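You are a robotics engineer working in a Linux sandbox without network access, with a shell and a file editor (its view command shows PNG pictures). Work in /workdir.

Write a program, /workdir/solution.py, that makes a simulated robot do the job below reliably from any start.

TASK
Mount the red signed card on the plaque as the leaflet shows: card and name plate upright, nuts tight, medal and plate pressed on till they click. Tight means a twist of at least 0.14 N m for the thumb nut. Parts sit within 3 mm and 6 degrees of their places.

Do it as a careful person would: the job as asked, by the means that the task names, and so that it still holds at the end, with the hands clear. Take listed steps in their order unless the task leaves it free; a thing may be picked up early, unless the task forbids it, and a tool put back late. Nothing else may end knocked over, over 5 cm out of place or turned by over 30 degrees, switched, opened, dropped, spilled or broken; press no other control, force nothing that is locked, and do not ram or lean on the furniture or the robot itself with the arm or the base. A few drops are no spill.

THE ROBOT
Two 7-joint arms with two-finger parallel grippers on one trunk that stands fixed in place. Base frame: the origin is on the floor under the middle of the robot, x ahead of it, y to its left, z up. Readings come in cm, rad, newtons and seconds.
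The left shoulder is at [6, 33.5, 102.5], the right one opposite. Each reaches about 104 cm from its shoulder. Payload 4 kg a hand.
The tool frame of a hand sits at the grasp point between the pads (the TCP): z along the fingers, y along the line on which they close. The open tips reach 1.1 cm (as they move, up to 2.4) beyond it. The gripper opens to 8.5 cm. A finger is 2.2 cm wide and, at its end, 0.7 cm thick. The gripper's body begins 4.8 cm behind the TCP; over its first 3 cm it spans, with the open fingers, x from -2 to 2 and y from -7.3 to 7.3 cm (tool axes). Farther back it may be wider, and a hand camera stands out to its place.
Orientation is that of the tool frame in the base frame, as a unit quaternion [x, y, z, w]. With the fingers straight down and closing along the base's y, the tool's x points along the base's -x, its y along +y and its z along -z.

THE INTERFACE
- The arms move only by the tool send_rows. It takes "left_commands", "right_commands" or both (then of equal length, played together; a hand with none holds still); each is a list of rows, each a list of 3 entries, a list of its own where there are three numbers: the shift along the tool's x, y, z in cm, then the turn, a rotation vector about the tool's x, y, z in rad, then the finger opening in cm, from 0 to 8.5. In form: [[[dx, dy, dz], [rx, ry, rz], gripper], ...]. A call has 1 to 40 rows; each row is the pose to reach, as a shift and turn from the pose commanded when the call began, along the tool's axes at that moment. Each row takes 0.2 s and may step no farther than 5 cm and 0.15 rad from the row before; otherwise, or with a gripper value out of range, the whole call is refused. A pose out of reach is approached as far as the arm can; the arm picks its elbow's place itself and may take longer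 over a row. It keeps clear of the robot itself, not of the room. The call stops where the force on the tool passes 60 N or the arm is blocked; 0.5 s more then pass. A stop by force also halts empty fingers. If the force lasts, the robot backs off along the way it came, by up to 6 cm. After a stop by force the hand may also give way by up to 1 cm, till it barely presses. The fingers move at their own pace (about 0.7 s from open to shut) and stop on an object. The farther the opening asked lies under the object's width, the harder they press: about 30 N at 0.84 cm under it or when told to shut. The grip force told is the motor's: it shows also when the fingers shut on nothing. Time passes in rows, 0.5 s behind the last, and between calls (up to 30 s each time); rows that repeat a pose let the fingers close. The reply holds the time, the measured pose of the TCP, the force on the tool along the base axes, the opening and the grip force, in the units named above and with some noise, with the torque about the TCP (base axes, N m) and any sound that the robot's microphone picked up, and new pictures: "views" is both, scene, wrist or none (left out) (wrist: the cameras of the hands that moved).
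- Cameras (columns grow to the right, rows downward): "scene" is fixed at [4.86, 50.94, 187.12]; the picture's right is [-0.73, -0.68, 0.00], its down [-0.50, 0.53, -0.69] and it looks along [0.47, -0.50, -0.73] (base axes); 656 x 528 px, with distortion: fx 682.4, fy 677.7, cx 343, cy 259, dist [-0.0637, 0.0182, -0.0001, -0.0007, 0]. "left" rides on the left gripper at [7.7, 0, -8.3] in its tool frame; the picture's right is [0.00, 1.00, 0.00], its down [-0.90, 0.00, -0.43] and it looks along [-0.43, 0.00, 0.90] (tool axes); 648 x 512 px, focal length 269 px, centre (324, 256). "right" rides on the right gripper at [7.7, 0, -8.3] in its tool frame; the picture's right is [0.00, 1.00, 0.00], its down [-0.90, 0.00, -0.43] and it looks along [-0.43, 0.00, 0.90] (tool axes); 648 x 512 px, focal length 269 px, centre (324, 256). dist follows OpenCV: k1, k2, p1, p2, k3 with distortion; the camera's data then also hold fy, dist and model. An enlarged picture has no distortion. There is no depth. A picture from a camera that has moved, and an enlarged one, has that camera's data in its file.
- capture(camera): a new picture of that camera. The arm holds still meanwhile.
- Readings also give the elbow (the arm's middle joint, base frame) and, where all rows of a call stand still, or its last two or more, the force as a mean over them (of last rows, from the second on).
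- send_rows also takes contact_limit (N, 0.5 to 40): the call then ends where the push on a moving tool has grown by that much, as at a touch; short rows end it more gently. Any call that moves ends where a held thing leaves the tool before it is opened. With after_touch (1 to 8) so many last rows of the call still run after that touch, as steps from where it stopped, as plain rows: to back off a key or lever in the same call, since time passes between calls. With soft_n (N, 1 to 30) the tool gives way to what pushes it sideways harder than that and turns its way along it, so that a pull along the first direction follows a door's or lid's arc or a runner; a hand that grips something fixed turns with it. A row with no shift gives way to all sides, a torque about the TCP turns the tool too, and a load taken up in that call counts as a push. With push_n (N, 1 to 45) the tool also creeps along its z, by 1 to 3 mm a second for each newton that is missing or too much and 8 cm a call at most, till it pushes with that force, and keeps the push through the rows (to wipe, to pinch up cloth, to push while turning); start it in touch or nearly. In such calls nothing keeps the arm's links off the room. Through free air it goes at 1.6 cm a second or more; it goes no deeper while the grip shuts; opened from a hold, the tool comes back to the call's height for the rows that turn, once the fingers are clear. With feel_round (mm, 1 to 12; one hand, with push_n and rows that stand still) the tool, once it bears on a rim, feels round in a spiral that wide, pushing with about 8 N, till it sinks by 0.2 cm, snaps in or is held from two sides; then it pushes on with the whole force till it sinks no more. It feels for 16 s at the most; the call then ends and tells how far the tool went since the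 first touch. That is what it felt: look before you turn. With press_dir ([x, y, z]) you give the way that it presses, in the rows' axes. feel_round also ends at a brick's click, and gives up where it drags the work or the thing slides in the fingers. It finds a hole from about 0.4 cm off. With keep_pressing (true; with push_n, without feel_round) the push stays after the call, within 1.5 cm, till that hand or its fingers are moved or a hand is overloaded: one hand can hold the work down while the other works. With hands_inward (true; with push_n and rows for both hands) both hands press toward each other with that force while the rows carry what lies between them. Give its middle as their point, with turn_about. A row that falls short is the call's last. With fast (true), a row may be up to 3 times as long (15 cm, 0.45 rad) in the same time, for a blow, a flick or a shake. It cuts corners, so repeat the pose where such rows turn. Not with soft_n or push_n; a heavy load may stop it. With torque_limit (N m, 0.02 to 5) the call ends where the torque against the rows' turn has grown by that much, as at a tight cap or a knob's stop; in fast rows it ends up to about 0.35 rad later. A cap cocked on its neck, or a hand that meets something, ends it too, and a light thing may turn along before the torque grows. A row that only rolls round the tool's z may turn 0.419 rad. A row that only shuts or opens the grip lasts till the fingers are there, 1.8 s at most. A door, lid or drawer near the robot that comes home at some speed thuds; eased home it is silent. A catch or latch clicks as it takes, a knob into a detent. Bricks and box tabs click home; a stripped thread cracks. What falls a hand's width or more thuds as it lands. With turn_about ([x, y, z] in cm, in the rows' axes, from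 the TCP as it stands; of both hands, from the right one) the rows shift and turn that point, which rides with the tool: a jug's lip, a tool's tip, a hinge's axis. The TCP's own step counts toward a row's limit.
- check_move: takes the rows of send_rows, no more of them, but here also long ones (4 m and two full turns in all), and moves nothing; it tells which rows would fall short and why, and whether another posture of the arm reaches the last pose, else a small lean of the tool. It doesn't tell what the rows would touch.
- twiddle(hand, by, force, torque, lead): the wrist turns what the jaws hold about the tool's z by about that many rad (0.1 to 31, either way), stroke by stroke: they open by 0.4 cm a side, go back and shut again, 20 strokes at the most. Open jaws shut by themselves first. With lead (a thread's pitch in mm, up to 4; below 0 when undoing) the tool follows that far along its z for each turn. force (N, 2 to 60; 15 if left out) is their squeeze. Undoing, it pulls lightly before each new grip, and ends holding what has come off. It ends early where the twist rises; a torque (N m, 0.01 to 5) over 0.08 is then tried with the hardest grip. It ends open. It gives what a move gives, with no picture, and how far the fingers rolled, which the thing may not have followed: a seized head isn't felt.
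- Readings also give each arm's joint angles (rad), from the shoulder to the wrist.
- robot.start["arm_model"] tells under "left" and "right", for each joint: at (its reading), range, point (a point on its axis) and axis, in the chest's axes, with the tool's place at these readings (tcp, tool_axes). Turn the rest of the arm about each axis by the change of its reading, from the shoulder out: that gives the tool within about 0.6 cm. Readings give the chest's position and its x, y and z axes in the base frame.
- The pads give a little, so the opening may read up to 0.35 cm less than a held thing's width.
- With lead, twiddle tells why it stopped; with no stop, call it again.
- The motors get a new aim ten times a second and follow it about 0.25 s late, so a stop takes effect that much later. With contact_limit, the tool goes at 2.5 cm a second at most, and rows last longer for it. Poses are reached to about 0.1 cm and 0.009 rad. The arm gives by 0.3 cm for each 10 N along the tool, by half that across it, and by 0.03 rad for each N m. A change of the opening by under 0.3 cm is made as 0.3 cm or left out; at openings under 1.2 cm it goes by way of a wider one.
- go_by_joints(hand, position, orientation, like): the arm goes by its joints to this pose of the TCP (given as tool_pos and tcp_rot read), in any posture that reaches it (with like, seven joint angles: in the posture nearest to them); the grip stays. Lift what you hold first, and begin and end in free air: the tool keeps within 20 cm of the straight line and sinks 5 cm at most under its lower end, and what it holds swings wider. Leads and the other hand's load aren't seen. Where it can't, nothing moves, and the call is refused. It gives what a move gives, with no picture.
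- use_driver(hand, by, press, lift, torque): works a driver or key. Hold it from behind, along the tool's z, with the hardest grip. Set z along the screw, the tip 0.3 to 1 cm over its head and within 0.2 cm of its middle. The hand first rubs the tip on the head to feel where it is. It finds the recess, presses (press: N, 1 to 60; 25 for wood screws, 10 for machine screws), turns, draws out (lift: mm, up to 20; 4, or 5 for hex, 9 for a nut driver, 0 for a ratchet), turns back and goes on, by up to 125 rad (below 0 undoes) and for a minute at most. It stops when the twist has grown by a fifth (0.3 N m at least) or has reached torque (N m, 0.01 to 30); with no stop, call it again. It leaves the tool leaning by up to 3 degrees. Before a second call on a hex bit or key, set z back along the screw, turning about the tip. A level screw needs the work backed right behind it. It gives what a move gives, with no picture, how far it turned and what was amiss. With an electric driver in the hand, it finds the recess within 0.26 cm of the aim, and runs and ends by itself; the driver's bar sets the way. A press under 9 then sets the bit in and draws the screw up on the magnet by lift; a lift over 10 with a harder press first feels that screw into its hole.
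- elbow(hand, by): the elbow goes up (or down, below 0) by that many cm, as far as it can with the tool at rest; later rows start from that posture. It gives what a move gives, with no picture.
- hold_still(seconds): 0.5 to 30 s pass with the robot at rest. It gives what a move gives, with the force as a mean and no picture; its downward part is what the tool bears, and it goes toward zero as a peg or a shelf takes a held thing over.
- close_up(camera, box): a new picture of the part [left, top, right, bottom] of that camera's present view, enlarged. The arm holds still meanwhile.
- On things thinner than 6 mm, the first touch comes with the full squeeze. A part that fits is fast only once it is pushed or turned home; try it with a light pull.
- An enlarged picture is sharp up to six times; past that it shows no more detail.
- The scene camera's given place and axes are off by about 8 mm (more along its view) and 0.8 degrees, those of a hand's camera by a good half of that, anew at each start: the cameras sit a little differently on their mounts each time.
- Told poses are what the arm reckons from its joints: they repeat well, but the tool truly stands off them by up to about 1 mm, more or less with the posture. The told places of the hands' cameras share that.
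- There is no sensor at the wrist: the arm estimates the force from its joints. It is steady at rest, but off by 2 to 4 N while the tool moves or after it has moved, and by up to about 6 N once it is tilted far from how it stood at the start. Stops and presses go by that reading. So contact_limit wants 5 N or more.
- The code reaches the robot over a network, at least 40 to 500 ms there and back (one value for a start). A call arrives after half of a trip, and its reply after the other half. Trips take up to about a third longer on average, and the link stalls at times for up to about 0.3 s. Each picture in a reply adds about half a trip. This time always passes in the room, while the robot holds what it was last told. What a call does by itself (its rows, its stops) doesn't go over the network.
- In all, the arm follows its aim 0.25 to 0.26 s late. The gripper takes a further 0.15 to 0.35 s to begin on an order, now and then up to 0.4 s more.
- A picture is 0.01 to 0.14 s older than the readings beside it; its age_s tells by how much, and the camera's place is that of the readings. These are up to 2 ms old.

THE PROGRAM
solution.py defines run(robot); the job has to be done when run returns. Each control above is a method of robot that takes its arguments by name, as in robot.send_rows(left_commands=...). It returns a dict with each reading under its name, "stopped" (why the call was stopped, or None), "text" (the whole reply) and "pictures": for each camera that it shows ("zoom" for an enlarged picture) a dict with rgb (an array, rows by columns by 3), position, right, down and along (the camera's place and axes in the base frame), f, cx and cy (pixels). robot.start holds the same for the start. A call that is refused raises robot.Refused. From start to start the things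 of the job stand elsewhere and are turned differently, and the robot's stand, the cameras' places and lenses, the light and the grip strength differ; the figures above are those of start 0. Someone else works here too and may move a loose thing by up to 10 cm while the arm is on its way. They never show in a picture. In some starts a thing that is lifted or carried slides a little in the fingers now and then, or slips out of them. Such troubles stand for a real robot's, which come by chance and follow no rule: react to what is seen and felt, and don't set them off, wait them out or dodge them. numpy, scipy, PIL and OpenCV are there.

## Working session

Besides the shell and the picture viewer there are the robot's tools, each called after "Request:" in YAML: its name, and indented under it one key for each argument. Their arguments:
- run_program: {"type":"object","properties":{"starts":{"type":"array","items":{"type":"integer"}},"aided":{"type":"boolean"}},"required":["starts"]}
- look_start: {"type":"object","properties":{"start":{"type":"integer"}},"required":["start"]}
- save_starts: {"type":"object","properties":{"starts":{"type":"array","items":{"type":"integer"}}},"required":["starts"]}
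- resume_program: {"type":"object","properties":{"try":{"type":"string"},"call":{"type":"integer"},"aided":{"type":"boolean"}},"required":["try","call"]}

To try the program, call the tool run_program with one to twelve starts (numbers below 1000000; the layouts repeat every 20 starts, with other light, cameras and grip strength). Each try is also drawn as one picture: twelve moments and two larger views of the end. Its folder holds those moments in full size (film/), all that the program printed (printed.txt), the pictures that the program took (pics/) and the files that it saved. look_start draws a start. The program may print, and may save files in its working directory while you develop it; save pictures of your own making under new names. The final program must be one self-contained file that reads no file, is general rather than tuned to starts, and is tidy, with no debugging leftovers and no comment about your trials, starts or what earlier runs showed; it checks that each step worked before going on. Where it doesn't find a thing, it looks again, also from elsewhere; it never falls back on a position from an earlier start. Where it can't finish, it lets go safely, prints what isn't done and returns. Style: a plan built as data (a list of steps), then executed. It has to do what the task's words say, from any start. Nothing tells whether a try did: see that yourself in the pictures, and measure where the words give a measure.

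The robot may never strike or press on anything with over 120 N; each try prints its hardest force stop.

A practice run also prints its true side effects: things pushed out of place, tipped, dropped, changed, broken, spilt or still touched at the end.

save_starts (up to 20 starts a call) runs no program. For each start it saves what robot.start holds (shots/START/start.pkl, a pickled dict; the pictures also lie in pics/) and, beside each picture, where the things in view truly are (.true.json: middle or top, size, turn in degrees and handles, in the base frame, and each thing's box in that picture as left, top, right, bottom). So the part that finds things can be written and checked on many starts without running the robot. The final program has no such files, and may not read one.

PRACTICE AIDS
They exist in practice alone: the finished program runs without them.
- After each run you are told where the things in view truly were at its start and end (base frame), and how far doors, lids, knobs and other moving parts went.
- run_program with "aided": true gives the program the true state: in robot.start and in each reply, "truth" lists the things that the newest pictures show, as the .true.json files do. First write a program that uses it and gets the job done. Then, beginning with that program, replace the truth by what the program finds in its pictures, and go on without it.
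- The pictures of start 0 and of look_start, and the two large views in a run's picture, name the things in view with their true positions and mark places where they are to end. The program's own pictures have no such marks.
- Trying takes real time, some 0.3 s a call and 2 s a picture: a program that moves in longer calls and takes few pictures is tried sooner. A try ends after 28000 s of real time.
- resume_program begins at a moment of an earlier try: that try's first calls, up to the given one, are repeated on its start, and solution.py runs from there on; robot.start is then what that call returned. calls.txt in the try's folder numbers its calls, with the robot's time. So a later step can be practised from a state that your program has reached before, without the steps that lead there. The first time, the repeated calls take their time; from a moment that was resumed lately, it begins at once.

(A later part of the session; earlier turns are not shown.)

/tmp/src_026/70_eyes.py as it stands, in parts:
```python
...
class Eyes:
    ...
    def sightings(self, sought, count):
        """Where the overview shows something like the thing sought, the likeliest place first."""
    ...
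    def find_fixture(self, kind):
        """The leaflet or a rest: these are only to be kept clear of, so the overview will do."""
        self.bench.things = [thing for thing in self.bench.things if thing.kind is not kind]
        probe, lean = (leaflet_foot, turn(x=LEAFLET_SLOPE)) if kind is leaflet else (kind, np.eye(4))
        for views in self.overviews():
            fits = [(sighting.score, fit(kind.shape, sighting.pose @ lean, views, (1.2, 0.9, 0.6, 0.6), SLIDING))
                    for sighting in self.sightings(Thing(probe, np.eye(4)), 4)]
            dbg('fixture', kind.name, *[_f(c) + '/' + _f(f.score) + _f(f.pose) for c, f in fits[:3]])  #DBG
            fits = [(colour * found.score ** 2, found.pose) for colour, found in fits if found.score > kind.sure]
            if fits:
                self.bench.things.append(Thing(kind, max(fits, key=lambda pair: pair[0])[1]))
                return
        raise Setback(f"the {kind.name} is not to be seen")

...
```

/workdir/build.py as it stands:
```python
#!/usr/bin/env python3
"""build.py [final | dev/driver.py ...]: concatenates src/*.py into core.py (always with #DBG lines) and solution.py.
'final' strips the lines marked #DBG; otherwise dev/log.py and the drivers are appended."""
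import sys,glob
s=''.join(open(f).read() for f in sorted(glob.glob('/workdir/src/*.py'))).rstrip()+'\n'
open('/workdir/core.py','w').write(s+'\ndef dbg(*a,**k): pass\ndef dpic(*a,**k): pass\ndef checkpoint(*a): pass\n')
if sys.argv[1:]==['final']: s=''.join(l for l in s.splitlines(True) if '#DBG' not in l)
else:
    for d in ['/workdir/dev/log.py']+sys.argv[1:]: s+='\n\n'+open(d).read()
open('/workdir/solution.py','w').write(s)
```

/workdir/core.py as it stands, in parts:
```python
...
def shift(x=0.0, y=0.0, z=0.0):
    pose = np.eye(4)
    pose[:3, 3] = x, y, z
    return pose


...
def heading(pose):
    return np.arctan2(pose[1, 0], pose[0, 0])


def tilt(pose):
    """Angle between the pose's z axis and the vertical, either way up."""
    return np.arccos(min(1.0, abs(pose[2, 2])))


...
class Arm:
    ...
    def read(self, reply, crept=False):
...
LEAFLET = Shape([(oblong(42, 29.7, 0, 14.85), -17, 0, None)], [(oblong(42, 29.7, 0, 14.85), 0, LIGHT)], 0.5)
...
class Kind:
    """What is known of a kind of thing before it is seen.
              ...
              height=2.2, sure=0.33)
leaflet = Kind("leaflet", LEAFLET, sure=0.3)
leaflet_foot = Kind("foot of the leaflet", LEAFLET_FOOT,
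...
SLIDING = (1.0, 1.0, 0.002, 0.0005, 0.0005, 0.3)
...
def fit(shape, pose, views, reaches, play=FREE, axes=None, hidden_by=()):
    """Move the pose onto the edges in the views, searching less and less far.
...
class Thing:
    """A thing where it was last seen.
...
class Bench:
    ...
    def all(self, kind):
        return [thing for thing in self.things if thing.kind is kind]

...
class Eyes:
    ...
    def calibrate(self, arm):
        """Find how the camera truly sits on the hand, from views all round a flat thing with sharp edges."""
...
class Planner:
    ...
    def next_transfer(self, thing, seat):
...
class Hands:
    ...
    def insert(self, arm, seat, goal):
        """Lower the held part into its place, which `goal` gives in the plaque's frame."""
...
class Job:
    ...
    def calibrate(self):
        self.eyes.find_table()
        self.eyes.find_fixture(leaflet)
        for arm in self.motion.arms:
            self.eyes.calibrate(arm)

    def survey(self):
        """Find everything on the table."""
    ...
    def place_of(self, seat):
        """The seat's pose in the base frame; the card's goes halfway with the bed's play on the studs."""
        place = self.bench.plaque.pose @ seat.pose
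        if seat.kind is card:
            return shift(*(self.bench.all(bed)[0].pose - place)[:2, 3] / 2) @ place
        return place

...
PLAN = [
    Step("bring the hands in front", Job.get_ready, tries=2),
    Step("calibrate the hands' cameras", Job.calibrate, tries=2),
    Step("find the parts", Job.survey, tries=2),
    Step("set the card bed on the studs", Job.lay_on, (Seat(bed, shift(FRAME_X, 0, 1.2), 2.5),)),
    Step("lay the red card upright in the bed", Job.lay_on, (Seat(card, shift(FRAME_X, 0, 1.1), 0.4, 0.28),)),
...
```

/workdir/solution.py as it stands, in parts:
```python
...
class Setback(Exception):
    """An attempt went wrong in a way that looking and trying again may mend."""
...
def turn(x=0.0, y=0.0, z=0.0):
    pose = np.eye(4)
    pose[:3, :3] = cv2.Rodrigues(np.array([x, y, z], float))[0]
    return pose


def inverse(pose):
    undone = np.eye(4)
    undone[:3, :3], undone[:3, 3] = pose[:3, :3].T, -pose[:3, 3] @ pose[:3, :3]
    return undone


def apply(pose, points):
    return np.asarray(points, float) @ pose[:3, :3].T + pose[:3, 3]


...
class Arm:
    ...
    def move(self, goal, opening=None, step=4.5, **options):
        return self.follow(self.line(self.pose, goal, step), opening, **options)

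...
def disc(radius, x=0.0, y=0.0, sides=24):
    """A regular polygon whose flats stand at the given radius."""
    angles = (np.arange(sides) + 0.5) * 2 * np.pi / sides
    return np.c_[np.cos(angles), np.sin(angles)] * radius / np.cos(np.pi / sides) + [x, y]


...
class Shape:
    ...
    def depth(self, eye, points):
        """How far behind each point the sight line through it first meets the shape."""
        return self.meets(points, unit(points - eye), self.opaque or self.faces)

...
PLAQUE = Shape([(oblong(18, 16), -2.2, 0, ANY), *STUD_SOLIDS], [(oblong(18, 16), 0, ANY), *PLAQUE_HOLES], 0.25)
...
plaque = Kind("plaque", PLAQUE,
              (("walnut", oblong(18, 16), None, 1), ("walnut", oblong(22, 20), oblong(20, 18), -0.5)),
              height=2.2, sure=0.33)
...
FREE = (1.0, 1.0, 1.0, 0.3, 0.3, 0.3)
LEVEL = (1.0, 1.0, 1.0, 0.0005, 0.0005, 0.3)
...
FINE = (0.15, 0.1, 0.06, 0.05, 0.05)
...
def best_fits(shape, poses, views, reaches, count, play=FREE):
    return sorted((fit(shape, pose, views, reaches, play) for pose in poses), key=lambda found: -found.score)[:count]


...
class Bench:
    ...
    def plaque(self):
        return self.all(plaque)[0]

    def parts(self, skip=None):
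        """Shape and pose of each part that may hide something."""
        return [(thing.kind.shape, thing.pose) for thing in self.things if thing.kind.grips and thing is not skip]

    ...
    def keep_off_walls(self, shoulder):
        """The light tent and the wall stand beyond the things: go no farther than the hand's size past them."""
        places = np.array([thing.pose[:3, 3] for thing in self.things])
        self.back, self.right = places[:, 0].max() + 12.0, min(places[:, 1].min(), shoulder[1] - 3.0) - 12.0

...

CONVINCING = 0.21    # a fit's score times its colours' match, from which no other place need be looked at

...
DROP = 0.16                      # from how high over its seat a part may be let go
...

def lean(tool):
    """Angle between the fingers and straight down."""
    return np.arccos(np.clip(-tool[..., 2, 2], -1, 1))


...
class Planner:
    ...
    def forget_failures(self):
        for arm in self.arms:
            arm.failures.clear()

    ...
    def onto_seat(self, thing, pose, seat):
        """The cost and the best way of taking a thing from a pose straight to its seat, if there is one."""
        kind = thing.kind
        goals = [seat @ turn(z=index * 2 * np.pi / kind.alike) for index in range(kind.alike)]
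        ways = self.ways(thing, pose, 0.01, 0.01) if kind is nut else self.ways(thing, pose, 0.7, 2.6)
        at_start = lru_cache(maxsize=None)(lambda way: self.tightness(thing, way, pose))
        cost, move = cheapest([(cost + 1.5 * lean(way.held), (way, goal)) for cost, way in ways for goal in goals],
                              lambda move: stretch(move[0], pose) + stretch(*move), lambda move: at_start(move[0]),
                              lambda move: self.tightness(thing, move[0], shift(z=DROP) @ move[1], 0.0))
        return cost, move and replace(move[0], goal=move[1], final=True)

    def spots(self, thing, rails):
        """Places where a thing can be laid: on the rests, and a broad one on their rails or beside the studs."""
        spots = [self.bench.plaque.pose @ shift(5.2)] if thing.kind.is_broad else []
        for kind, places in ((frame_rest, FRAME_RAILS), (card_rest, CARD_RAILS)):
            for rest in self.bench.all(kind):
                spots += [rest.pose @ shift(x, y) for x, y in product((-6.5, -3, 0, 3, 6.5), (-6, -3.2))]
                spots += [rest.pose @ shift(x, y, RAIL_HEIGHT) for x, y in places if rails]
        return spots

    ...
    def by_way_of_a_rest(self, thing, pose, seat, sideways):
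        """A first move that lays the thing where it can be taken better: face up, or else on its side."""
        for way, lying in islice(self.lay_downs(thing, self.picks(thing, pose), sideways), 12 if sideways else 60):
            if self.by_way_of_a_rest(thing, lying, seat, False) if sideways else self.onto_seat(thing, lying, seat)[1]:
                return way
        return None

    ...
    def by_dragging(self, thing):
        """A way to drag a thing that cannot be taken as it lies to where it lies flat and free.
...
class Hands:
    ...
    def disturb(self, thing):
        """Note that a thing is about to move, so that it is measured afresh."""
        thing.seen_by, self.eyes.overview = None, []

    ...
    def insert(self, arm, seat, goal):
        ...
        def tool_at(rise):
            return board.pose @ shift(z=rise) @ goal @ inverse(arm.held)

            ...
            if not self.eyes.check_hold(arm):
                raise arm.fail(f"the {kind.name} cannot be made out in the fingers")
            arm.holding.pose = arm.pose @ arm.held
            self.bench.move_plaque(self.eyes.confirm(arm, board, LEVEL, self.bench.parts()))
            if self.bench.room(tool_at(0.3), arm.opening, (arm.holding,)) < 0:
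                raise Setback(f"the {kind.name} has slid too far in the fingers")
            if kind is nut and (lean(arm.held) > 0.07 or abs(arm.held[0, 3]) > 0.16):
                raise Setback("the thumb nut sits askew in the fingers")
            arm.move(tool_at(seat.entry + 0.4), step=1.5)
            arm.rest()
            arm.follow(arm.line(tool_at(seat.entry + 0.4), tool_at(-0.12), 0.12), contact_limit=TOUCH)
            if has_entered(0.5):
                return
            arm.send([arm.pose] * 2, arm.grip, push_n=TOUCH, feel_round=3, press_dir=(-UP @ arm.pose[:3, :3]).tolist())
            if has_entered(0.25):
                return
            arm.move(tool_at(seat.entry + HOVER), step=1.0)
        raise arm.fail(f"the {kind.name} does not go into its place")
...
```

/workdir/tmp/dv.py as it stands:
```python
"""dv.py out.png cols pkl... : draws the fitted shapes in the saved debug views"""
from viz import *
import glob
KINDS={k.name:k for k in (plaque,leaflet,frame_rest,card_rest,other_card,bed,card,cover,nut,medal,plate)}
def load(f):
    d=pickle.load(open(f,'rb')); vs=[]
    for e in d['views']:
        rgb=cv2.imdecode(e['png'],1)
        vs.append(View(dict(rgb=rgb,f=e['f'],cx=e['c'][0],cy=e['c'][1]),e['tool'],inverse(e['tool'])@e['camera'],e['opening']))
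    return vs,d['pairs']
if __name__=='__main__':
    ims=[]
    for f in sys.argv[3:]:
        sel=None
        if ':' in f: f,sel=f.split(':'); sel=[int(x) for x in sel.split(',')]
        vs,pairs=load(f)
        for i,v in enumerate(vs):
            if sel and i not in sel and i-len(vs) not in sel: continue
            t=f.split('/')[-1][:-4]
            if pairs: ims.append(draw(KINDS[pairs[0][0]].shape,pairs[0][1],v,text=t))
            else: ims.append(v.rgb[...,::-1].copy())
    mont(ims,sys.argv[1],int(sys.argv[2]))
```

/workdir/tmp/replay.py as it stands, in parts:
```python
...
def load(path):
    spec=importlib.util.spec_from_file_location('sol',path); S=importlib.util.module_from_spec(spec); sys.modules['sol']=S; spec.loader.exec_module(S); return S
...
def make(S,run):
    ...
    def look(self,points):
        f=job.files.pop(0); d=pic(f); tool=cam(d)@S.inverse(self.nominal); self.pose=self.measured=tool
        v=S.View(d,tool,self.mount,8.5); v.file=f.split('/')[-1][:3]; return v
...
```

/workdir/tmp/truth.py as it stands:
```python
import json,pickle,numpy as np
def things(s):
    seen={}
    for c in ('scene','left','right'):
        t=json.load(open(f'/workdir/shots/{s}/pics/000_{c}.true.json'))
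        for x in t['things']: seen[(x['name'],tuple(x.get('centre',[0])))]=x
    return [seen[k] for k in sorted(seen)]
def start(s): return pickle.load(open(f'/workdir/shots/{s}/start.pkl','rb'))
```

View /workdir/tmp/o194.png

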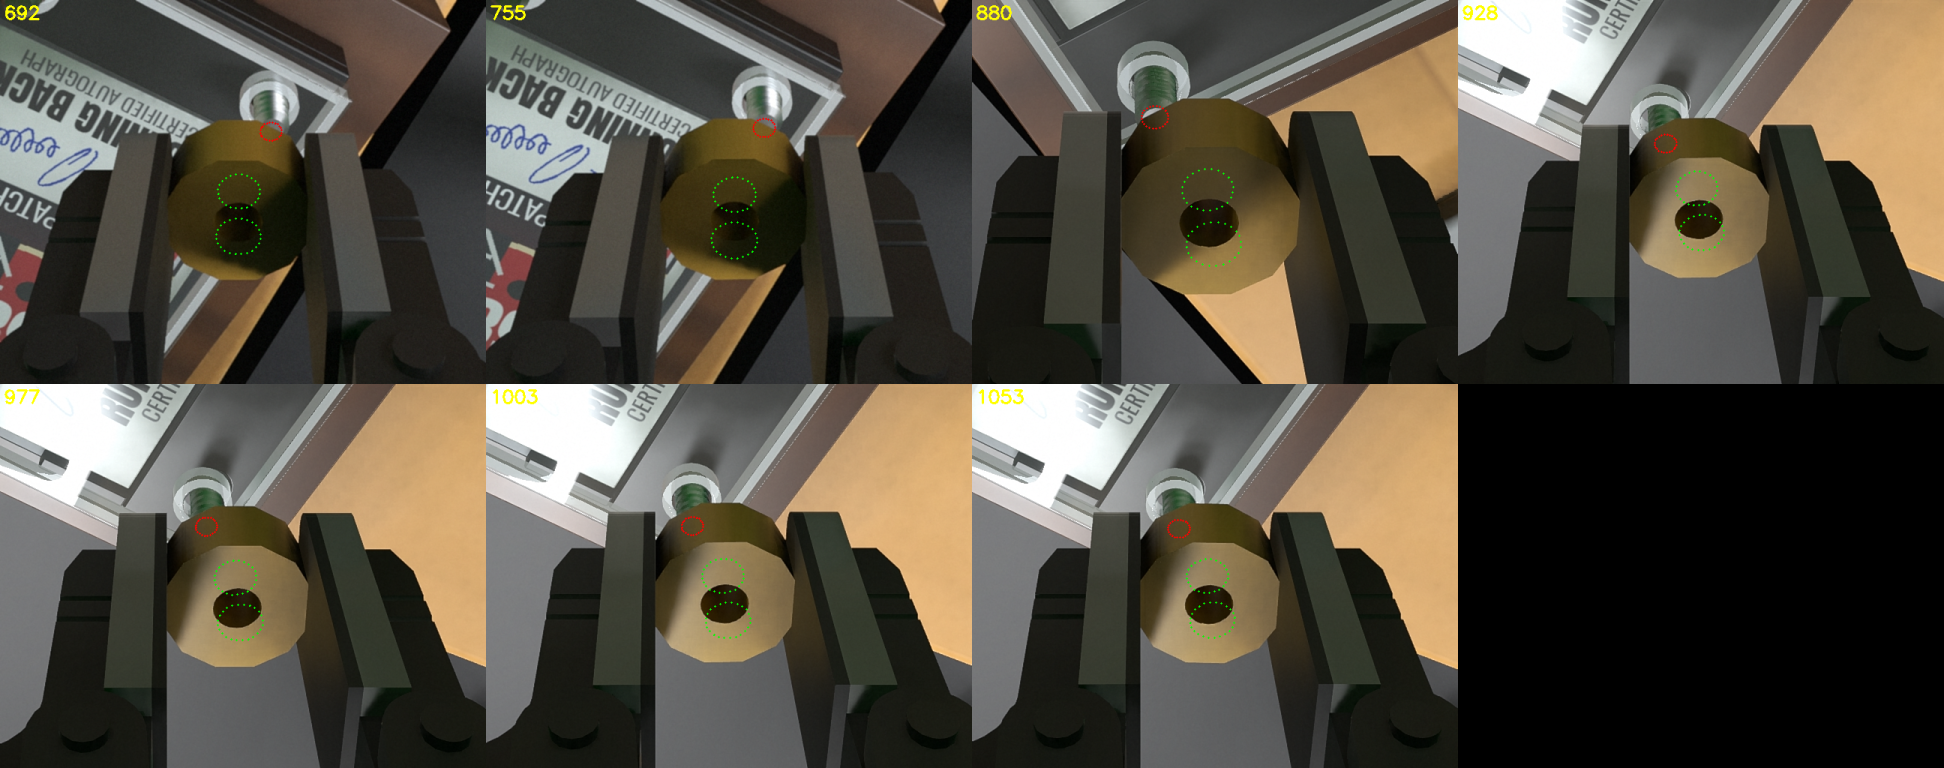

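```bash
cd /workdir
python - <<'E'
import glob
def sub(old,new):
    hits=[f for f in sorted(glob.glob('src/*.py')) if old in open(f).read()]
    assert len(hits)==1,(hits,old)
    s=open(hits[0]).read(); assert s.count(old)==1; open(hits[0],'w').write(s.replace(old,new))
sub('leaflet = Kind("leaflet", LEAFLET, sure=0.3)','leaflet = Kind("leaflet", LEAFLET, sure=0.5)')
sub('''        self.bench.things = [thing for thing in self.bench.things if thing.kind is not kind]
        probe, lean =''','''        earlier = [(0.4, shift(z=self.bench.table - thing.pose[2, 3]) @ thing.pose) for thing in self.bench.all(kind)]
        self.bench.things = [thing for thing in self.bench.things if thing.kind is not kind]
        probe, lean =''')
sub('''            fits = [(sighting.score, fit(kind.shape, sighting.pose @ lean, views, (1.2, 0.9, 0.6, 0.6), SLIDING))
                    for sighting in self.sightings(Thing(probe, np.eye(4)), 4)]
''','''            guesses = [(seen.score, seen.pose @ lean) for seen in self.sightings(Thing(probe, np.eye(4)), 4)]
            fits = [(colour, fit(kind.shape, pose, views, (1.2, 0.9, 0.6, 0.6), SLIDING))
                    for colour, pose in guesses + earlier]
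''')
E
grep -n "def locate_plaque" -A16 src/70_eyes.py; grep -n "def next_transfer" -A14 src/80_grasps.py; grep -n "does not go into its place\|did not come tight" -B3 src/90_hands.py; grep -n "^def best_fits" -A3 src/*.py; grep -n "best_fits(" src/*.py | cut -c1-170; cat tmp/t_fuzz.py | head -50; ls tmp/t_*.py
```

```text
187:    def locate_plaque(self, arm):
188-        """Measure the plaque with this arm's camera; what is mounted on it goes along."""
189-        board = self.bench.plaque
190-        for _ in range(3):
191-            views = self.close_views(arm, plaque, board.pose[:3, 3])
192-            found = fit(PLAQUE, board.pose, views, (0.3, 0.2, *FINE), LEVEL, hidden_by=self.bench.parts())
193-            dbg('plaque', arm.name, found.pose, found.score)  #DBG
194-            if board.views and found.score > plaque.sure:
195-                self.bench.move_plaque(found.pose)
196-                board.seen_by, board.views = arm, views
197-                return
198-            self.locate(board, arm)
199-            self.bench.move_plaque(board.pose)
200-        raise Setback("the plaque could not be measured")
201-
202-    def confirm(self, arm, thing, play=FREE, hidden_by=()):
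203-        """One more look at a thing, from where the hand is: refine its pose, or tell that it has moved."""
244:    def next_transfer(self, thing, seat):
245-        way = (self.onto_seat(thing, thing.pose, seat)[1] or self.by_way_of_a_rest(thing, thing.pose, seat, False)
246-               or thing.kind in (nut, plate) and self.by_way_of_a_rest(thing, thing.pose, seat, True)
247-               or self.by_dragging(thing))
248-        if not way:
249-            thing.seen_by = None
250-            self.forget_failures()
251-            raise Setback(f"there is no way to take the {thing.kind.name} as it lies")
252-        return way
253-
254-
155-            if has_entered(0.25):
156-                return
157-            arm.move(tool_at(seat.entry + HOVER), step=1.0)
158:        raise arm.fail(f"the {kind.name} does not go into its place")
--
171-            arm.grip = arm.opening
172-            self.draw_back(arm)
173-        if "torque asked" not in (reply["stopped"] or ""):
174:            raise arm.fail("the thumb nut did not come tight")
src/50_find.py:102:def best_fits(shape, poses, views, reaches, count, play=FREE):
src/50_find.py-103-    return sorted((fit(shape, pose, views, reaches, play) for pose in poses), key=lambda found: -found.score)[:count]
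src/50_find.py-104-
src/50_find.py-105-
src/50_find.py:102:def best_fits(shape, poses, views, reaches, count, play=FREE):
src/50_find.py:111:        for found in best_fits(shape, own, [view], (reach, 0.7 * reach, 0.4 * reach, 0.1), 3):
src/50_find.py:114:    poses = [found.pose @ turn(z=twist) for found in best_fits(shape, poses, views, (reach, 0.6 * reach, 0.12), 4)
src/50_find.py:116:    fits = (found for found in best_fits(shape, poses, views, FINE, len(poses))
src/70_eyes.py:73:            found = best_fits(PLAQUE_AFAR, poses, views, (1.5, 1.0, 0.8, 0.8), 1, LEVEL)[0]
src/95_job.py:106:            found = best_fits(kind.shape, poses, views, (0.3, 0.2, *FINE), 1, LEVEL if kind is medal else FREE)[0]
"""routes from the poses in which a hand is left after a slip, to vantages / the waiting place / the seat"""
from st import *
import glob,time,collections,sys
rng=np.random.default_rng(int(sys.argv[1])); C=collections.Counter(); bad=[]; t0=time.time()
for path in sorted(glob.glob('/workdir/runs/023_start*/state_10_*'))[int(sys.argv[1])%2::2]:
    job=state(path); B=job.bench; low,high=B.spread()
    for n in range(22):
        kind=(plate,medal)[n%2]; th=B.all(kind)[0]; seat=PLAN[11 if kind is plate else 10].arguments[0]
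        edge=n%3
        x=rng.uniform(low[0]-2,high[0]+5) if edge!=1 else rng.uniform(high[0],high[0]+6)
        y=rng.uniform(low[1]-7,low[1]+1) if edge!=1 else rng.uniform(low[1],high[1])
        pose=shift(x,y,100)@turn(z=rng.uniform(0,6.3))@turn(x=rng.choice([0,.3,-.3,.45]))
        th.pose=B.resting(th,pose); th.seen_by=None
        if th.pose[2,3]>B.table+3.5: continue
        for a in job.motion.arms: a.failures.clear(); a.holding=None
        way=job.planner.onto_seat(th,th.pose,job.place_of(seat))[1] or job.planner.best_pick(th,th.pose,job.planner.ways(th,th.pose))[1]
        if not way: C['no pick']+=1; continue
        arm=way.arm; tool=th.pose@inverse(way.held); h=16+.65*kind.shape.radius
        above=arm.within_reach(tool@shift(z=-APPROACH),.2); lifted=arm.within_reach(shift(z=1.6)@tool,.2); op=job.planner.opening_round(th,tool,way.width)
        V=[B.vantage(arm,th.middle+.4*UP,h,s*.28*h) for s in(-1,1)]; home=Motion.waiting_place(arm)
        cases=[('above>vantage',above,v,8.5,False) for v in V]+[('vantage>above',v,above,op,False) for v in V]+[('home>above',home,above,op,False),('above>home',above,home,op,False),('slip>home',lifted@shift(z=-APPROACH),home,way.width-.85,False)]
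        cases+=[('slip>vantage',lifted@shift(z=-APPROACH),v,8.5,False) for v in V]+[('home>vantage',home,v,8.5,False) for v in V]+[('v>v',V[0],V[1],8.5,False)]
        if way.final: cases.append(('carry',lifted,arm.within_reach(shift(z=2)@way.goal@inverse(way.held),.5),way.width-.85,True))
        for name,a,b,o,hold in cases:
            arm.pose=arm.measured=a; arm.joints[6]=arm.side*arm.posture(a)[2]; arm.holding=th if hold else None; arm.held=way.held; C[name+' n']+=1
            try: B.route(arm,b,o)
            except Setback: C[name+' FAIL']+=1; bad.append((name,arm.name,path[-23:-17],a[:3,3].round(1).tolist(),b[:3,3].round(1).tolist(),round(B.room(a,o,(th,) if hold else ()),2),round(B.room(b,o,(th,) if hold else ()),2),round(B.right,1),round(B.back,1)))
print(dict(sorted(C.items())),'%.0f s'%(time.time()-t0)); [print(*b) for b in bad[:12]]
tmp/t_acc.py
tmp/t_bed.py
tmp/t_cal.py
tmp/t_cal2.py
tmp/t_false.py
tmp/t_flip.py
tmp/t_fuzz.py
tmp/t_fuzz2.py
tmp/t_hold.py
tmp/t_inc.py
tmp/t_meas.py
tmp/t_plan.py
tmp/t_plate.py
tmp/t_plq.py
tmp/t_pol.py
tmp/t_route.py
tmp/t_stuck.py
tmp/t_table.py
tmp/t_tumble.py
tmp/t_tumble2.py
```

```bash
cd /workdir; python - <<'E'
import glob
def sub(old,new):
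    hits=[f for f in sorted(glob.glob('src/*.py')) if old in open(f).read()]
    assert len(hits)==1,(hits,old)
    s=open(hits[0]).read(); assert s.count(old)==1; open(hits[0],'w').write(s.replace(old,new))
sub('''def best_fits(shape, poses, views, reaches, count, play=FREE):
    return sorted((fit(shape, pose, views, reaches, play) for pose in poses), key=lambda found: -found.score)[:count]
''','''def best_fits(shape, poses, views, reaches, count, play=FREE, hidden_by=()):
    fits = (fit(shape, pose, views, reaches, play, hidden_by=hidden_by) for pose in poses)
    return sorted(fits, key=lambda found: -found.score)[:count]
''')
sub('''        """Measure the plaque with this arm's camera; what is mounted on it goes along."""
''','''        """Measure the plaque with this arm's camera; what is mounted on it goes along.

        Slid along one pair of its edges, it would still half fit where it was, so such slides are tried too.
        """
''')
sub('''            found = fit(PLAQUE, board.pose, views, (0.3, 0.2, *FINE), LEVEL, hidden_by=self.bench.parts())
''','''            poses = [board.pose @ shift(*slide) for slide in PLAQUE_SLIDES]
            found = best_fits(PLAQUE, poses, views, (0.3, 0.2, *FINE), 1, LEVEL, self.bench.parts())[0]
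''')
sub('''CONVINCING = 0.21 ''','''# How the plaque may have slid since it was last measured.
PLAQUE_SLIDES = [(0.0, 0.0), *(length * course for length in (0.5, 1.0, 1.5, 2.0) for course in disc(1.0, sides=4))]

CONVINCING = 0.21 ''')
sub('''        way = (self.onto_seat(thing, thing.pose, seat)[1] or self.by_way_of_a_rest(thing, thing.pose, seat, False)
               or thing.kind in (nut, plate) and self.by_way_of_a_rest(thing, thing.pose, seat, True)
               or self.by_dragging(thing))
        if not way:
            thing.seen_by = None
            self.forget_failures()
            raise Setback(f"there is no way to take the {thing.kind.name} as it lies")
''','''        way = self.onto_seat(thing, thing.pose, seat)[1]
        if not way and self.is_open(thing, seat):
            way = (self.by_way_of_a_rest(thing, thing.pose, seat, False)
                   or thing.kind in (nut, plate) and self.by_way_of_a_rest(thing, thing.pose, seat, True)
                   or self.by_dragging(thing))
        if not way:
            thing.seen_by = self.bench.plaque.seen_by = None
            self.forget_failures()
            raise Setback(f"there is no way to take the {thing.kind.name} to its place")
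''')
sub('''        goals = [seat @ turn(z=index * 2 * np.pi / kind.alike) for index in range(kind.alike)]
''','''        goals = alike_poses(kind, seat)
''')
sub('''    def spots(self, thing, rails):''','''    def is_open(self, thing, seat):
        """Whether a hand could put the thing in its seat at all, were it to lie at its best."""
        return any(self.onto_seat(thing, shift(z=DROP) @ goal, seat)[1] for goal in alike_poses(thing.kind, seat))

    def spots(self, thing, rails):''')
sub('''def lean(tool):''','''def alike_poses(kind, pose):
    """All the poses in which a thing looks the same as in this one."""
    return [pose @ turn(z=index * 2 * np.pi / kind.alike) for index in range(kind.alike)]


def lean(tool):''')
sub('''            arm.move(tool_at(seat.entry + 0.4), step=1.5)
''','''            self.disturb(board)
            arm.move(tool_at(seat.entry + 0.4), step=1.5)
''')
sub('''PLAQUE_SLIDES = [(0.0, 0.0), *(length * course for length in (0.5, 1.0, 1.5, 2.0) for course in disc(1.0, sides=4))]''',
    '''PLAQUE_SLIDES = [(0.0, 0.0), *(slide for far in (0.5, 1.0, 1.5, 2.0) for slide in far * np.r_[np.eye(2), -np.eye(2)])]''')
E
grep -n "seen_by" src/*.py | grep -i "board\|plaque" | cut -c1-175; ./build.py final && cp solution.py /tmp/solution_027.py && cp /tmp/solution_026.py solution.py; diff /tmp/solution_026.py /tmp/solution_027.py; cat tmp/lint.py | head -20; cat tmp/st.py
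```

```text
src/70_eyes.py:203:                board.seen_by, board.views = arm, views
src/80_grasps.py:260:            thing.seen_by = self.bench.plaque.seen_by = None
src/90_hands.py:108:                thing.pose, self.bench.plaque.seen_by = self.bench.resting(thing, arm.pose @ arm.held), None
src/90_hands.py:122:        thing.pose, self.bench.plaque.seen_by = way.goal, None
src/95_job.py:61:            if thing.seen_by is None or np.linalg.norm(thing.middle - self.bench.plaque.middle) < PLAQUE.radius:
src/95_job.py:74:            if board.seen_by is None:
src/95_job.py:76:            if self.is_begun(thing, seat) and board.seen_by is not thing.seen_by:
src/95_job.py:77:                self.eyes.locate_plaque(thing.seen_by)
src/95_job.py:82:            if way.final and board.seen_by is not way.arm:
src/95_job.py:101:        self.eyes.locate_plaque(arm or board.seen_by)
src/95_job.py:105:            views = self.eyes.close_views(board.seen_by, kind, poses[0][:3, 3]) if close else board.views
626c626
< leaflet = Kind("leaflet", LEAFLET, sure=0.3)
---
> leaflet = Kind("leaflet", LEAFLET, sure=0.5)
854,855c854,856
< def best_fits(shape, poses, views, reaches, count, play=FREE):
<     return sorted((fit(shape, pose, views, reaches, play) for pose in poses), key=lambda found: -found.score)[:count]
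---
> def best_fits(shape, poses, views, reaches, count, play=FREE, hidden_by=()):
>     fits = (fit(shape, pose, views, reaches, play, hidden_by=hidden_by) for pose in poses)
>     return sorted(fits, key=lambda found: -found.score)[:count]
1190a1192,1194
> # How the plaque may have slid since it was last measured.
> PLAQUE_SLIDES = [(0.0, 0.0), *(slide for far in (0.5, 1.0, 1.5, 2.0) for slide in far * np.r_[np.eye(2), -np.eye(2)])]
> 
1260a1265
>         earlier = [(0.4, shift(z=self.bench.table - thing.pose[2, 3]) @ thing.pose) for thing in self.bench.all(kind)]
1264,1265c1269,1271
<             fits = [(sighting.score, fit(kind.shape, sighting.pose @ lean, views, (1.2, 0.9, 0.6, 0.6), SLIDING))
<                     for sighting in self.sightings(Thing(probe, np.eye(4)), 4)]
---
>             guesses = [(seen.score, seen.pose @ lean) for seen in self.sightings(Thing(probe, np.eye(4)), 4)]
>             fits = [(colour, fit(kind.shape, pose, views, (1.2, 0.9, 0.6, 0.6), SLIDING))
>                     for colour, pose in guesses + earlier]
1358c1364,1367
<         """Measure the plaque with this arm's camera; what is mounted on it goes along."""
---
>         """Measure the plaque with this arm's camera; what is mounted on it goes along.
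> 
>         Slid along one pair of its edges, it would still half fit where it was, so such slides are tried too.
>         """
1362c1371,1372
<             found = fit(PLAQUE, board.pose, views, (0.3, 0.2, *FINE), LEVEL, hidden_by=self.bench.parts())
---
>             poses = [board.pose @ shift(*slide) for slide in PLAQUE_SLIDES]
>             found = best_fits(PLAQUE, poses, views, (0.3, 0.2, *FINE), 1, LEVEL, self.bench.parts())[0]
1454a1465,1469
> def alike_poses(kind, pose):
>     """All the poses in which a thing looks the same as in this one."""
>     return [pose @ turn(z=index * 2 * np.pi / kind.alike) for index in range(kind.alike)]
> 
> 
1520c1535
<         goals = [seat @ turn(z=index * 2 * np.pi / kind.alike) for index in range(kind.alike)]
---
>         goals = alike_poses(kind, seat)
1527a1543,1546
>     def is_open(self, thing, seat):
>         """Whether a hand could put the thing in its seat at all, were it to lie at its best."""
>         return any(self.onto_seat(thing, shift(z=DROP) @ goal, seat)[1] for goal in alike_poses(thing.kind, seat))
> 
1642,1644c1661,1665
<         way = (self.onto_seat(thing, thing.pose, seat)[1] or self.by_way_of_a_rest(thing, thing.pose, seat, False)
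<                or thing.kind in (nut, plate) and self.by_way_of_a_rest(thing, thing.pose, seat, True)
<                or self.by_dragging(thing))
---
>         way = self.onto_seat(thing, thing.pose, seat)[1]
>         if not way and self.is_open(thing, seat):
>             way = (self.by_way_of_a_rest(thing, thing.pose, seat, False)
>                    or thing.kind in (nut, plate) and self.by_way_of_a_rest(thing, thing.pose, seat, True)
>                    or self.by_dragging(thing))
1646c1667
<             thing.seen_by = None
---
>             thing.seen_by = self.bench.plaque.seen_by = None
1648c1669
<             raise Setback(f"there is no way to take the {thing.kind.name} as it lies")
---
>             raise Setback(f"there is no way to take the {thing.kind.name} to its place")
1793a1815
>             self.disturb(board)
import ast,sys,collections
src=open('/workdir/solution.py').read(); t=ast.parse(src)
loads=collections.Counter(); attrs=collections.Counter()
for n in ast.walk(t):
    if isinstance(n,ast.Name) and isinstance(n.ctx,ast.Load): loads[n.id]+=1
    if isinstance(n,ast.Attribute) and isinstance(n.ctx,ast.Load): attrs[n.attr]+=1
for n in t.body:
    names=[]
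    if isinstance(n,(ast.FunctionDef,ast.ClassDef)): names=[n.name]
    if isinstance(n,ast.Assign): names=[x.id for tg in n.targets for x in ast.walk(tg) if isinstance(x,ast.Name)]
    if isinstance(n,(ast.Import,ast.ImportFrom)): names=[(a.asname or a.name) for a in n.names]
    for x in names:
        if not loads[x]: print('unused global',x)
    if isinstance(n,ast.ClassDef):
        for m in n.body:
            if isinstance(m,ast.FunctionDef) and not attrs[m.name] and not m.name.startswith('__'): print('unused method',n.name,m.name)
            if isinstance(m,ast.AnnAssign) and not attrs[m.target.id]: print('unused field',n.name,m.target.id)
for n in ast.walk(t):
    if isinstance(n,ast.Attribute) and isinstance(n.ctx,ast.Store) and not attrs[n.attr]: print('unused attr',n.attr,n.lineno)
    if isinstance(n,ast.FunctionDef):
"""load a pickled job state offline"""
from dv import *
class FakeRobot:
    class Refused(Exception): pass
def state(path):
    names={'robot':FakeRobot(),**{k:v for k,v in vars(core).items()}}
    class U(pickle.Unpickler):
        def persistent_load(s,k): return names[k]
    return U(open(path,'rb')).load()
def fmt(x): return '[%.2f %.2f %.2f|%.1f° t%.1f°]'%(*x[:3,3],np.degrees(heading(x)),np.degrees(np.arccos(np.clip(x[2,2],-1,1))))
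```

```bash
cd /workdir; cat > tmp/t_slide.py <<'E'
import sys,time,glob,numpy as np; sys.path.insert(0,'tmp')
from replay import *
import truth
S=load('/tmp/solution_027.py')
for run in sys.argv[1:]:
    job=make(S,run); allf=list(job.files); job.calibrate(); n=int(run.split('start')[-1])%20
    p=[t for t in truth.things(n) if t['name']=='walnut plaque'][0]; pose=S.shift(*p['centre'][:2],95.2)@S.turn(z=np.radians(p['yaw']))
    info=[(f,json.load(open(f[:-4]+'.json'))) for f in allf]
    ok=[117.5<d['position'][2]<120.5 and 380<d['f']<470 and np.linalg.norm(np.array(d['position'][:2])-pose[:2,3])<11 for f,d in info]
    i=0; out=[]; T=[]; margin=[]
    while i<len(info)-1:
        if ok[i] and ok[i+1]:
            best=None
            for arm in job.motion.arms:
                job.files=[info[i][0],info[i+1][0]]; V=[arm.look(None),arm.look(None)]
                f=S.fit(S.PLAQUE,pose,V,(0.3,0.2,*S.FINE),S.LEVEL)
                if best is None or f.score>best[0].score: best=(f,V)
            f,V=best; t=time.process_time()
            G=S.best_fits(S.PLAQUE,[pose@S.shift(*s) for s in S.PLAQUE_SLIDES],V,(0.3,0.2,*S.FINE),17,S.LEVEL); T.append(time.process_time()-t); g=G[0]
            other=[h.score for h in G if np.linalg.norm((h.pose-g.pose)[:2,3])>.1]
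            d=np.linalg.norm((g.pose-f.pose)[:3,3]); margin.append((g.score-max(other),g.score))
            if d>.02: out.append('%s single %.2f multi %.2f d %.2f'%(V[0].file,f.score,g.score,d))
            if g.score>.33: pose=g.pose
            i+=2
        else: i+=1
    print(run[-12:],len(T),'pairs, %.1f s each; least margin %.2f at %.2f'%(np.mean(T),*min(margin)),out,flush=True)
E
cat > tmp/t_196.py <<'E'
import sys,time,numpy as np; sys.path.insert(0,'tmp')
from replay import *
S=load('/tmp/solution_027.py'); job=make(S,'runs/026_start196'); job.calibrate()
try: job.survey()
except Exception as e: print('survey replay ended:',e)
print([(t.kind.name,np.round(t.pose[:3,3],1),round(np.degrees(S.heading(t.pose)))) for t in job.bench.things[:4]],flush=True)
d=pickle.load(open('tmp/rep_025_start196.pkl','rb')); K={k.name:k for k in vars(S).values() if isinstance(k,S.Kind)}; B=job.bench
B.things=[S.Thing(K[n],p) for n,p,a in d['things']]; B.table,B.back,B.right=d['table'],d['back'],d['right']
for step in S.PLAN[3:12]:
    seat=step.arguments[0]; th=B.all(seat.kind)[0]; t=time.time(); print(step.title,job.planner.is_open(th,B.plaque.pose@seat.pose),'%.1f s'%(time.time()-t))
side=[t for t in B.all(S.nut) if S.tilt(t.pose)>1][0]; t=time.time(); w=job.planner.next_transfer(side,job.place_of(S.PLAN[6].arguments[0])); print('side nut',w.final,w.width,'%.1f s'%(time.time()-t))
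B.all(S.leaflet)[0].pose=S.shift(67.5,-8.5,93)@S.turn(z=np.radians(-155))@S.turn(x=S.LEAFLET_SLOPE); t=time.time()
try: w=job.planner.next_transfer(B.all(S.bed)[0],job.place_of(S.PLAN[3].arguments[0])); print('way',w.final,w.width)
except S.Setback as e: print('false leaflet:',e,'%.1f s'%(time.time()-t))
E
( (timeout 150 python tmp/t_196.py; timeout 150 python tmp/t_slide.py runs/026_start210 runs/026_start208) > tmp/r1.txt 2>&1 & timeout 280 python tmp/t_slide.py runs/026_start194 runs/026_start214 runs/026_start207 runs/024_start185 > tmp/r2.txt 2>&1; wait); cat tmp/r1.txt tmp/r2.txt
```

```text
survey replay ended: the medal is not to be seen
[('plaque', array([51.4,  3.8, 95.2]), -93), ('leaflet', array([61.7,  6. , 93. ]), -90), ('rest of bed and cover', array([49.2, 25. , 93.8]), -90), ('rest of the cards', array([ 48.5, -25.2,  93.8]), -92)]
set the card bed on the studs True 0.2 s
lay the red card upright in the bed True 0.4 s
set the cover on the studs True 0.4 s
screw thumb nut 1 down tight True 0.8 s
screw thumb nut 2 down tight True 0.3 s
screw thumb nut 3 down tight True 0.3 s
screw thumb nut 4 down tight True 0.3 s
press the medal on True 1.7 s
press the name plate on, upright True 0.3 s
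side nut False 2.06 3.4 s
way True 7.0
026_start210 13 pairs, 2.8 s each; least margin 0.19 at 0.52 []
026_start194 15 pairs, 2.8 s each; least margin 0.07 at 0.40 ['190 single 0.36 multi 0.51 d 0.73']
026_start214 15 pairs, 2.9 s each; least margin 0.15 at 0.60 []
026_start207 15 pairs, 2.7 s each; least margin 0.13 at 0.48 []
```

```bash
cd /workdir; cat > tmp/t_196b.py <<'E'
import sys,time,numpy as np; sys.path.insert(0,'tmp')
from replay import *
S=load('/tmp/solution_027.py'); job=make(S,'runs/026_start196')
d=pickle.load(open('tmp/rep_025_start196.pkl','rb')); K={k.name:k for k in vars(S).values() if isinstance(k,S.Kind)}; B=job.bench
B.things=[S.Thing(K[n],p) for n,p,a in d['things']]; B.table=d['table']
for x,y,h in ((61.7,6,-90),(67.5,-8.5,-155),(50.5,-37.9,86),(72,5,89)):
    B.all(S.leaflet)[0].pose=S.shift(x,y,93)@S.turn(z=np.radians(h))@S.turn(x=S.LEAFLET_SLOPE); B.keep_off_walls(job.motion.arms[1].shoulder); t=time.time()
    th=B.all(S.bed)[0]; seat=job.place_of(S.PLAN[3].arguments[0])
    eyes=[np.array(json.load(open(f'runs/026_start196/pics/{n:03d}_zoom.png'[:-4]+'.json'))['position']) for n in (91,94)]
    class V: pass
    masked=[]
    for k in (S.card,S.other_card,S.medal,S.plate):
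        o=B.all(k)[0]; local=[S.apply(S.inverse(B.all(S.leaflet)[0].pose),[e,o.pose[:3,3]]) for e in eyes]
        masked.append((k.name,[bool(S.LEAFLET.depth(l[0],l[1:])[0]<0) for l in local]))
    print((x,y,h),'back %.1f'%B.back,'direct',bool(job.planner.onto_seat(th,th.pose,seat)[1]),'open',job.planner.is_open(th,seat),masked,'%.1f s'%(time.time()-t),flush=True)
E
timeout 100 python tmp/t_196b.py; cp /tmp/solution_027.py solution.py; python tmp/lint.py; awk 'length>120' solution.py | wc -l; grep -c -i "dbg" solution.py
```

```text
(61.7, 6, -90) back 73.7 direct True open True [('red card', [False, False]), ('blue card', [False, False]), ('medal', [False, False]), ('name plate', [False, False])] 0.3 s
(67.5, -8.5, -155) back 79.5 direct True open True [('red card', [False, False]), ('blue card', [True, True]), ('medal', [False, False]), ('name plate', [False, False])] 0.1 s
(50.5, -37.9, 86) back 65.8 direct True open True [('red card', [False, False]), ('blue card', [False, False]), ('medal', [True, True]), ('name plate', [True, True])] 0.1 s
(72, 5, 89) back 84.0 direct False open False [('red card', [False, False]), ('blue card', [False, False]), ('medal', [False, False]), ('name plate', [False, False])] 8.1 s
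unused local measure_at own
0
0
```

```bash
cd /workdir; grep -n "def measure_at" -A26 solution.py | grep -n "own"; cmp solution.py /tmp/solution_027.py && echo "solution = 027"; rm -rf /tmp/src_027; cp -r src /tmp/src_027; python -c "
import ast;ast.parse(open('solution.py').read())"; pgrep -fa "python tmp" ; free -m | head -2
```

```text
4:878-    for view, own in zip(views, guesses):
9:883-            own += [sighting.pose @ turn(z=end) @ lie
solution = 027
               total        used        free      shared  buff/cache   available
Mem:            3984         388        3122          13         733        3596
```

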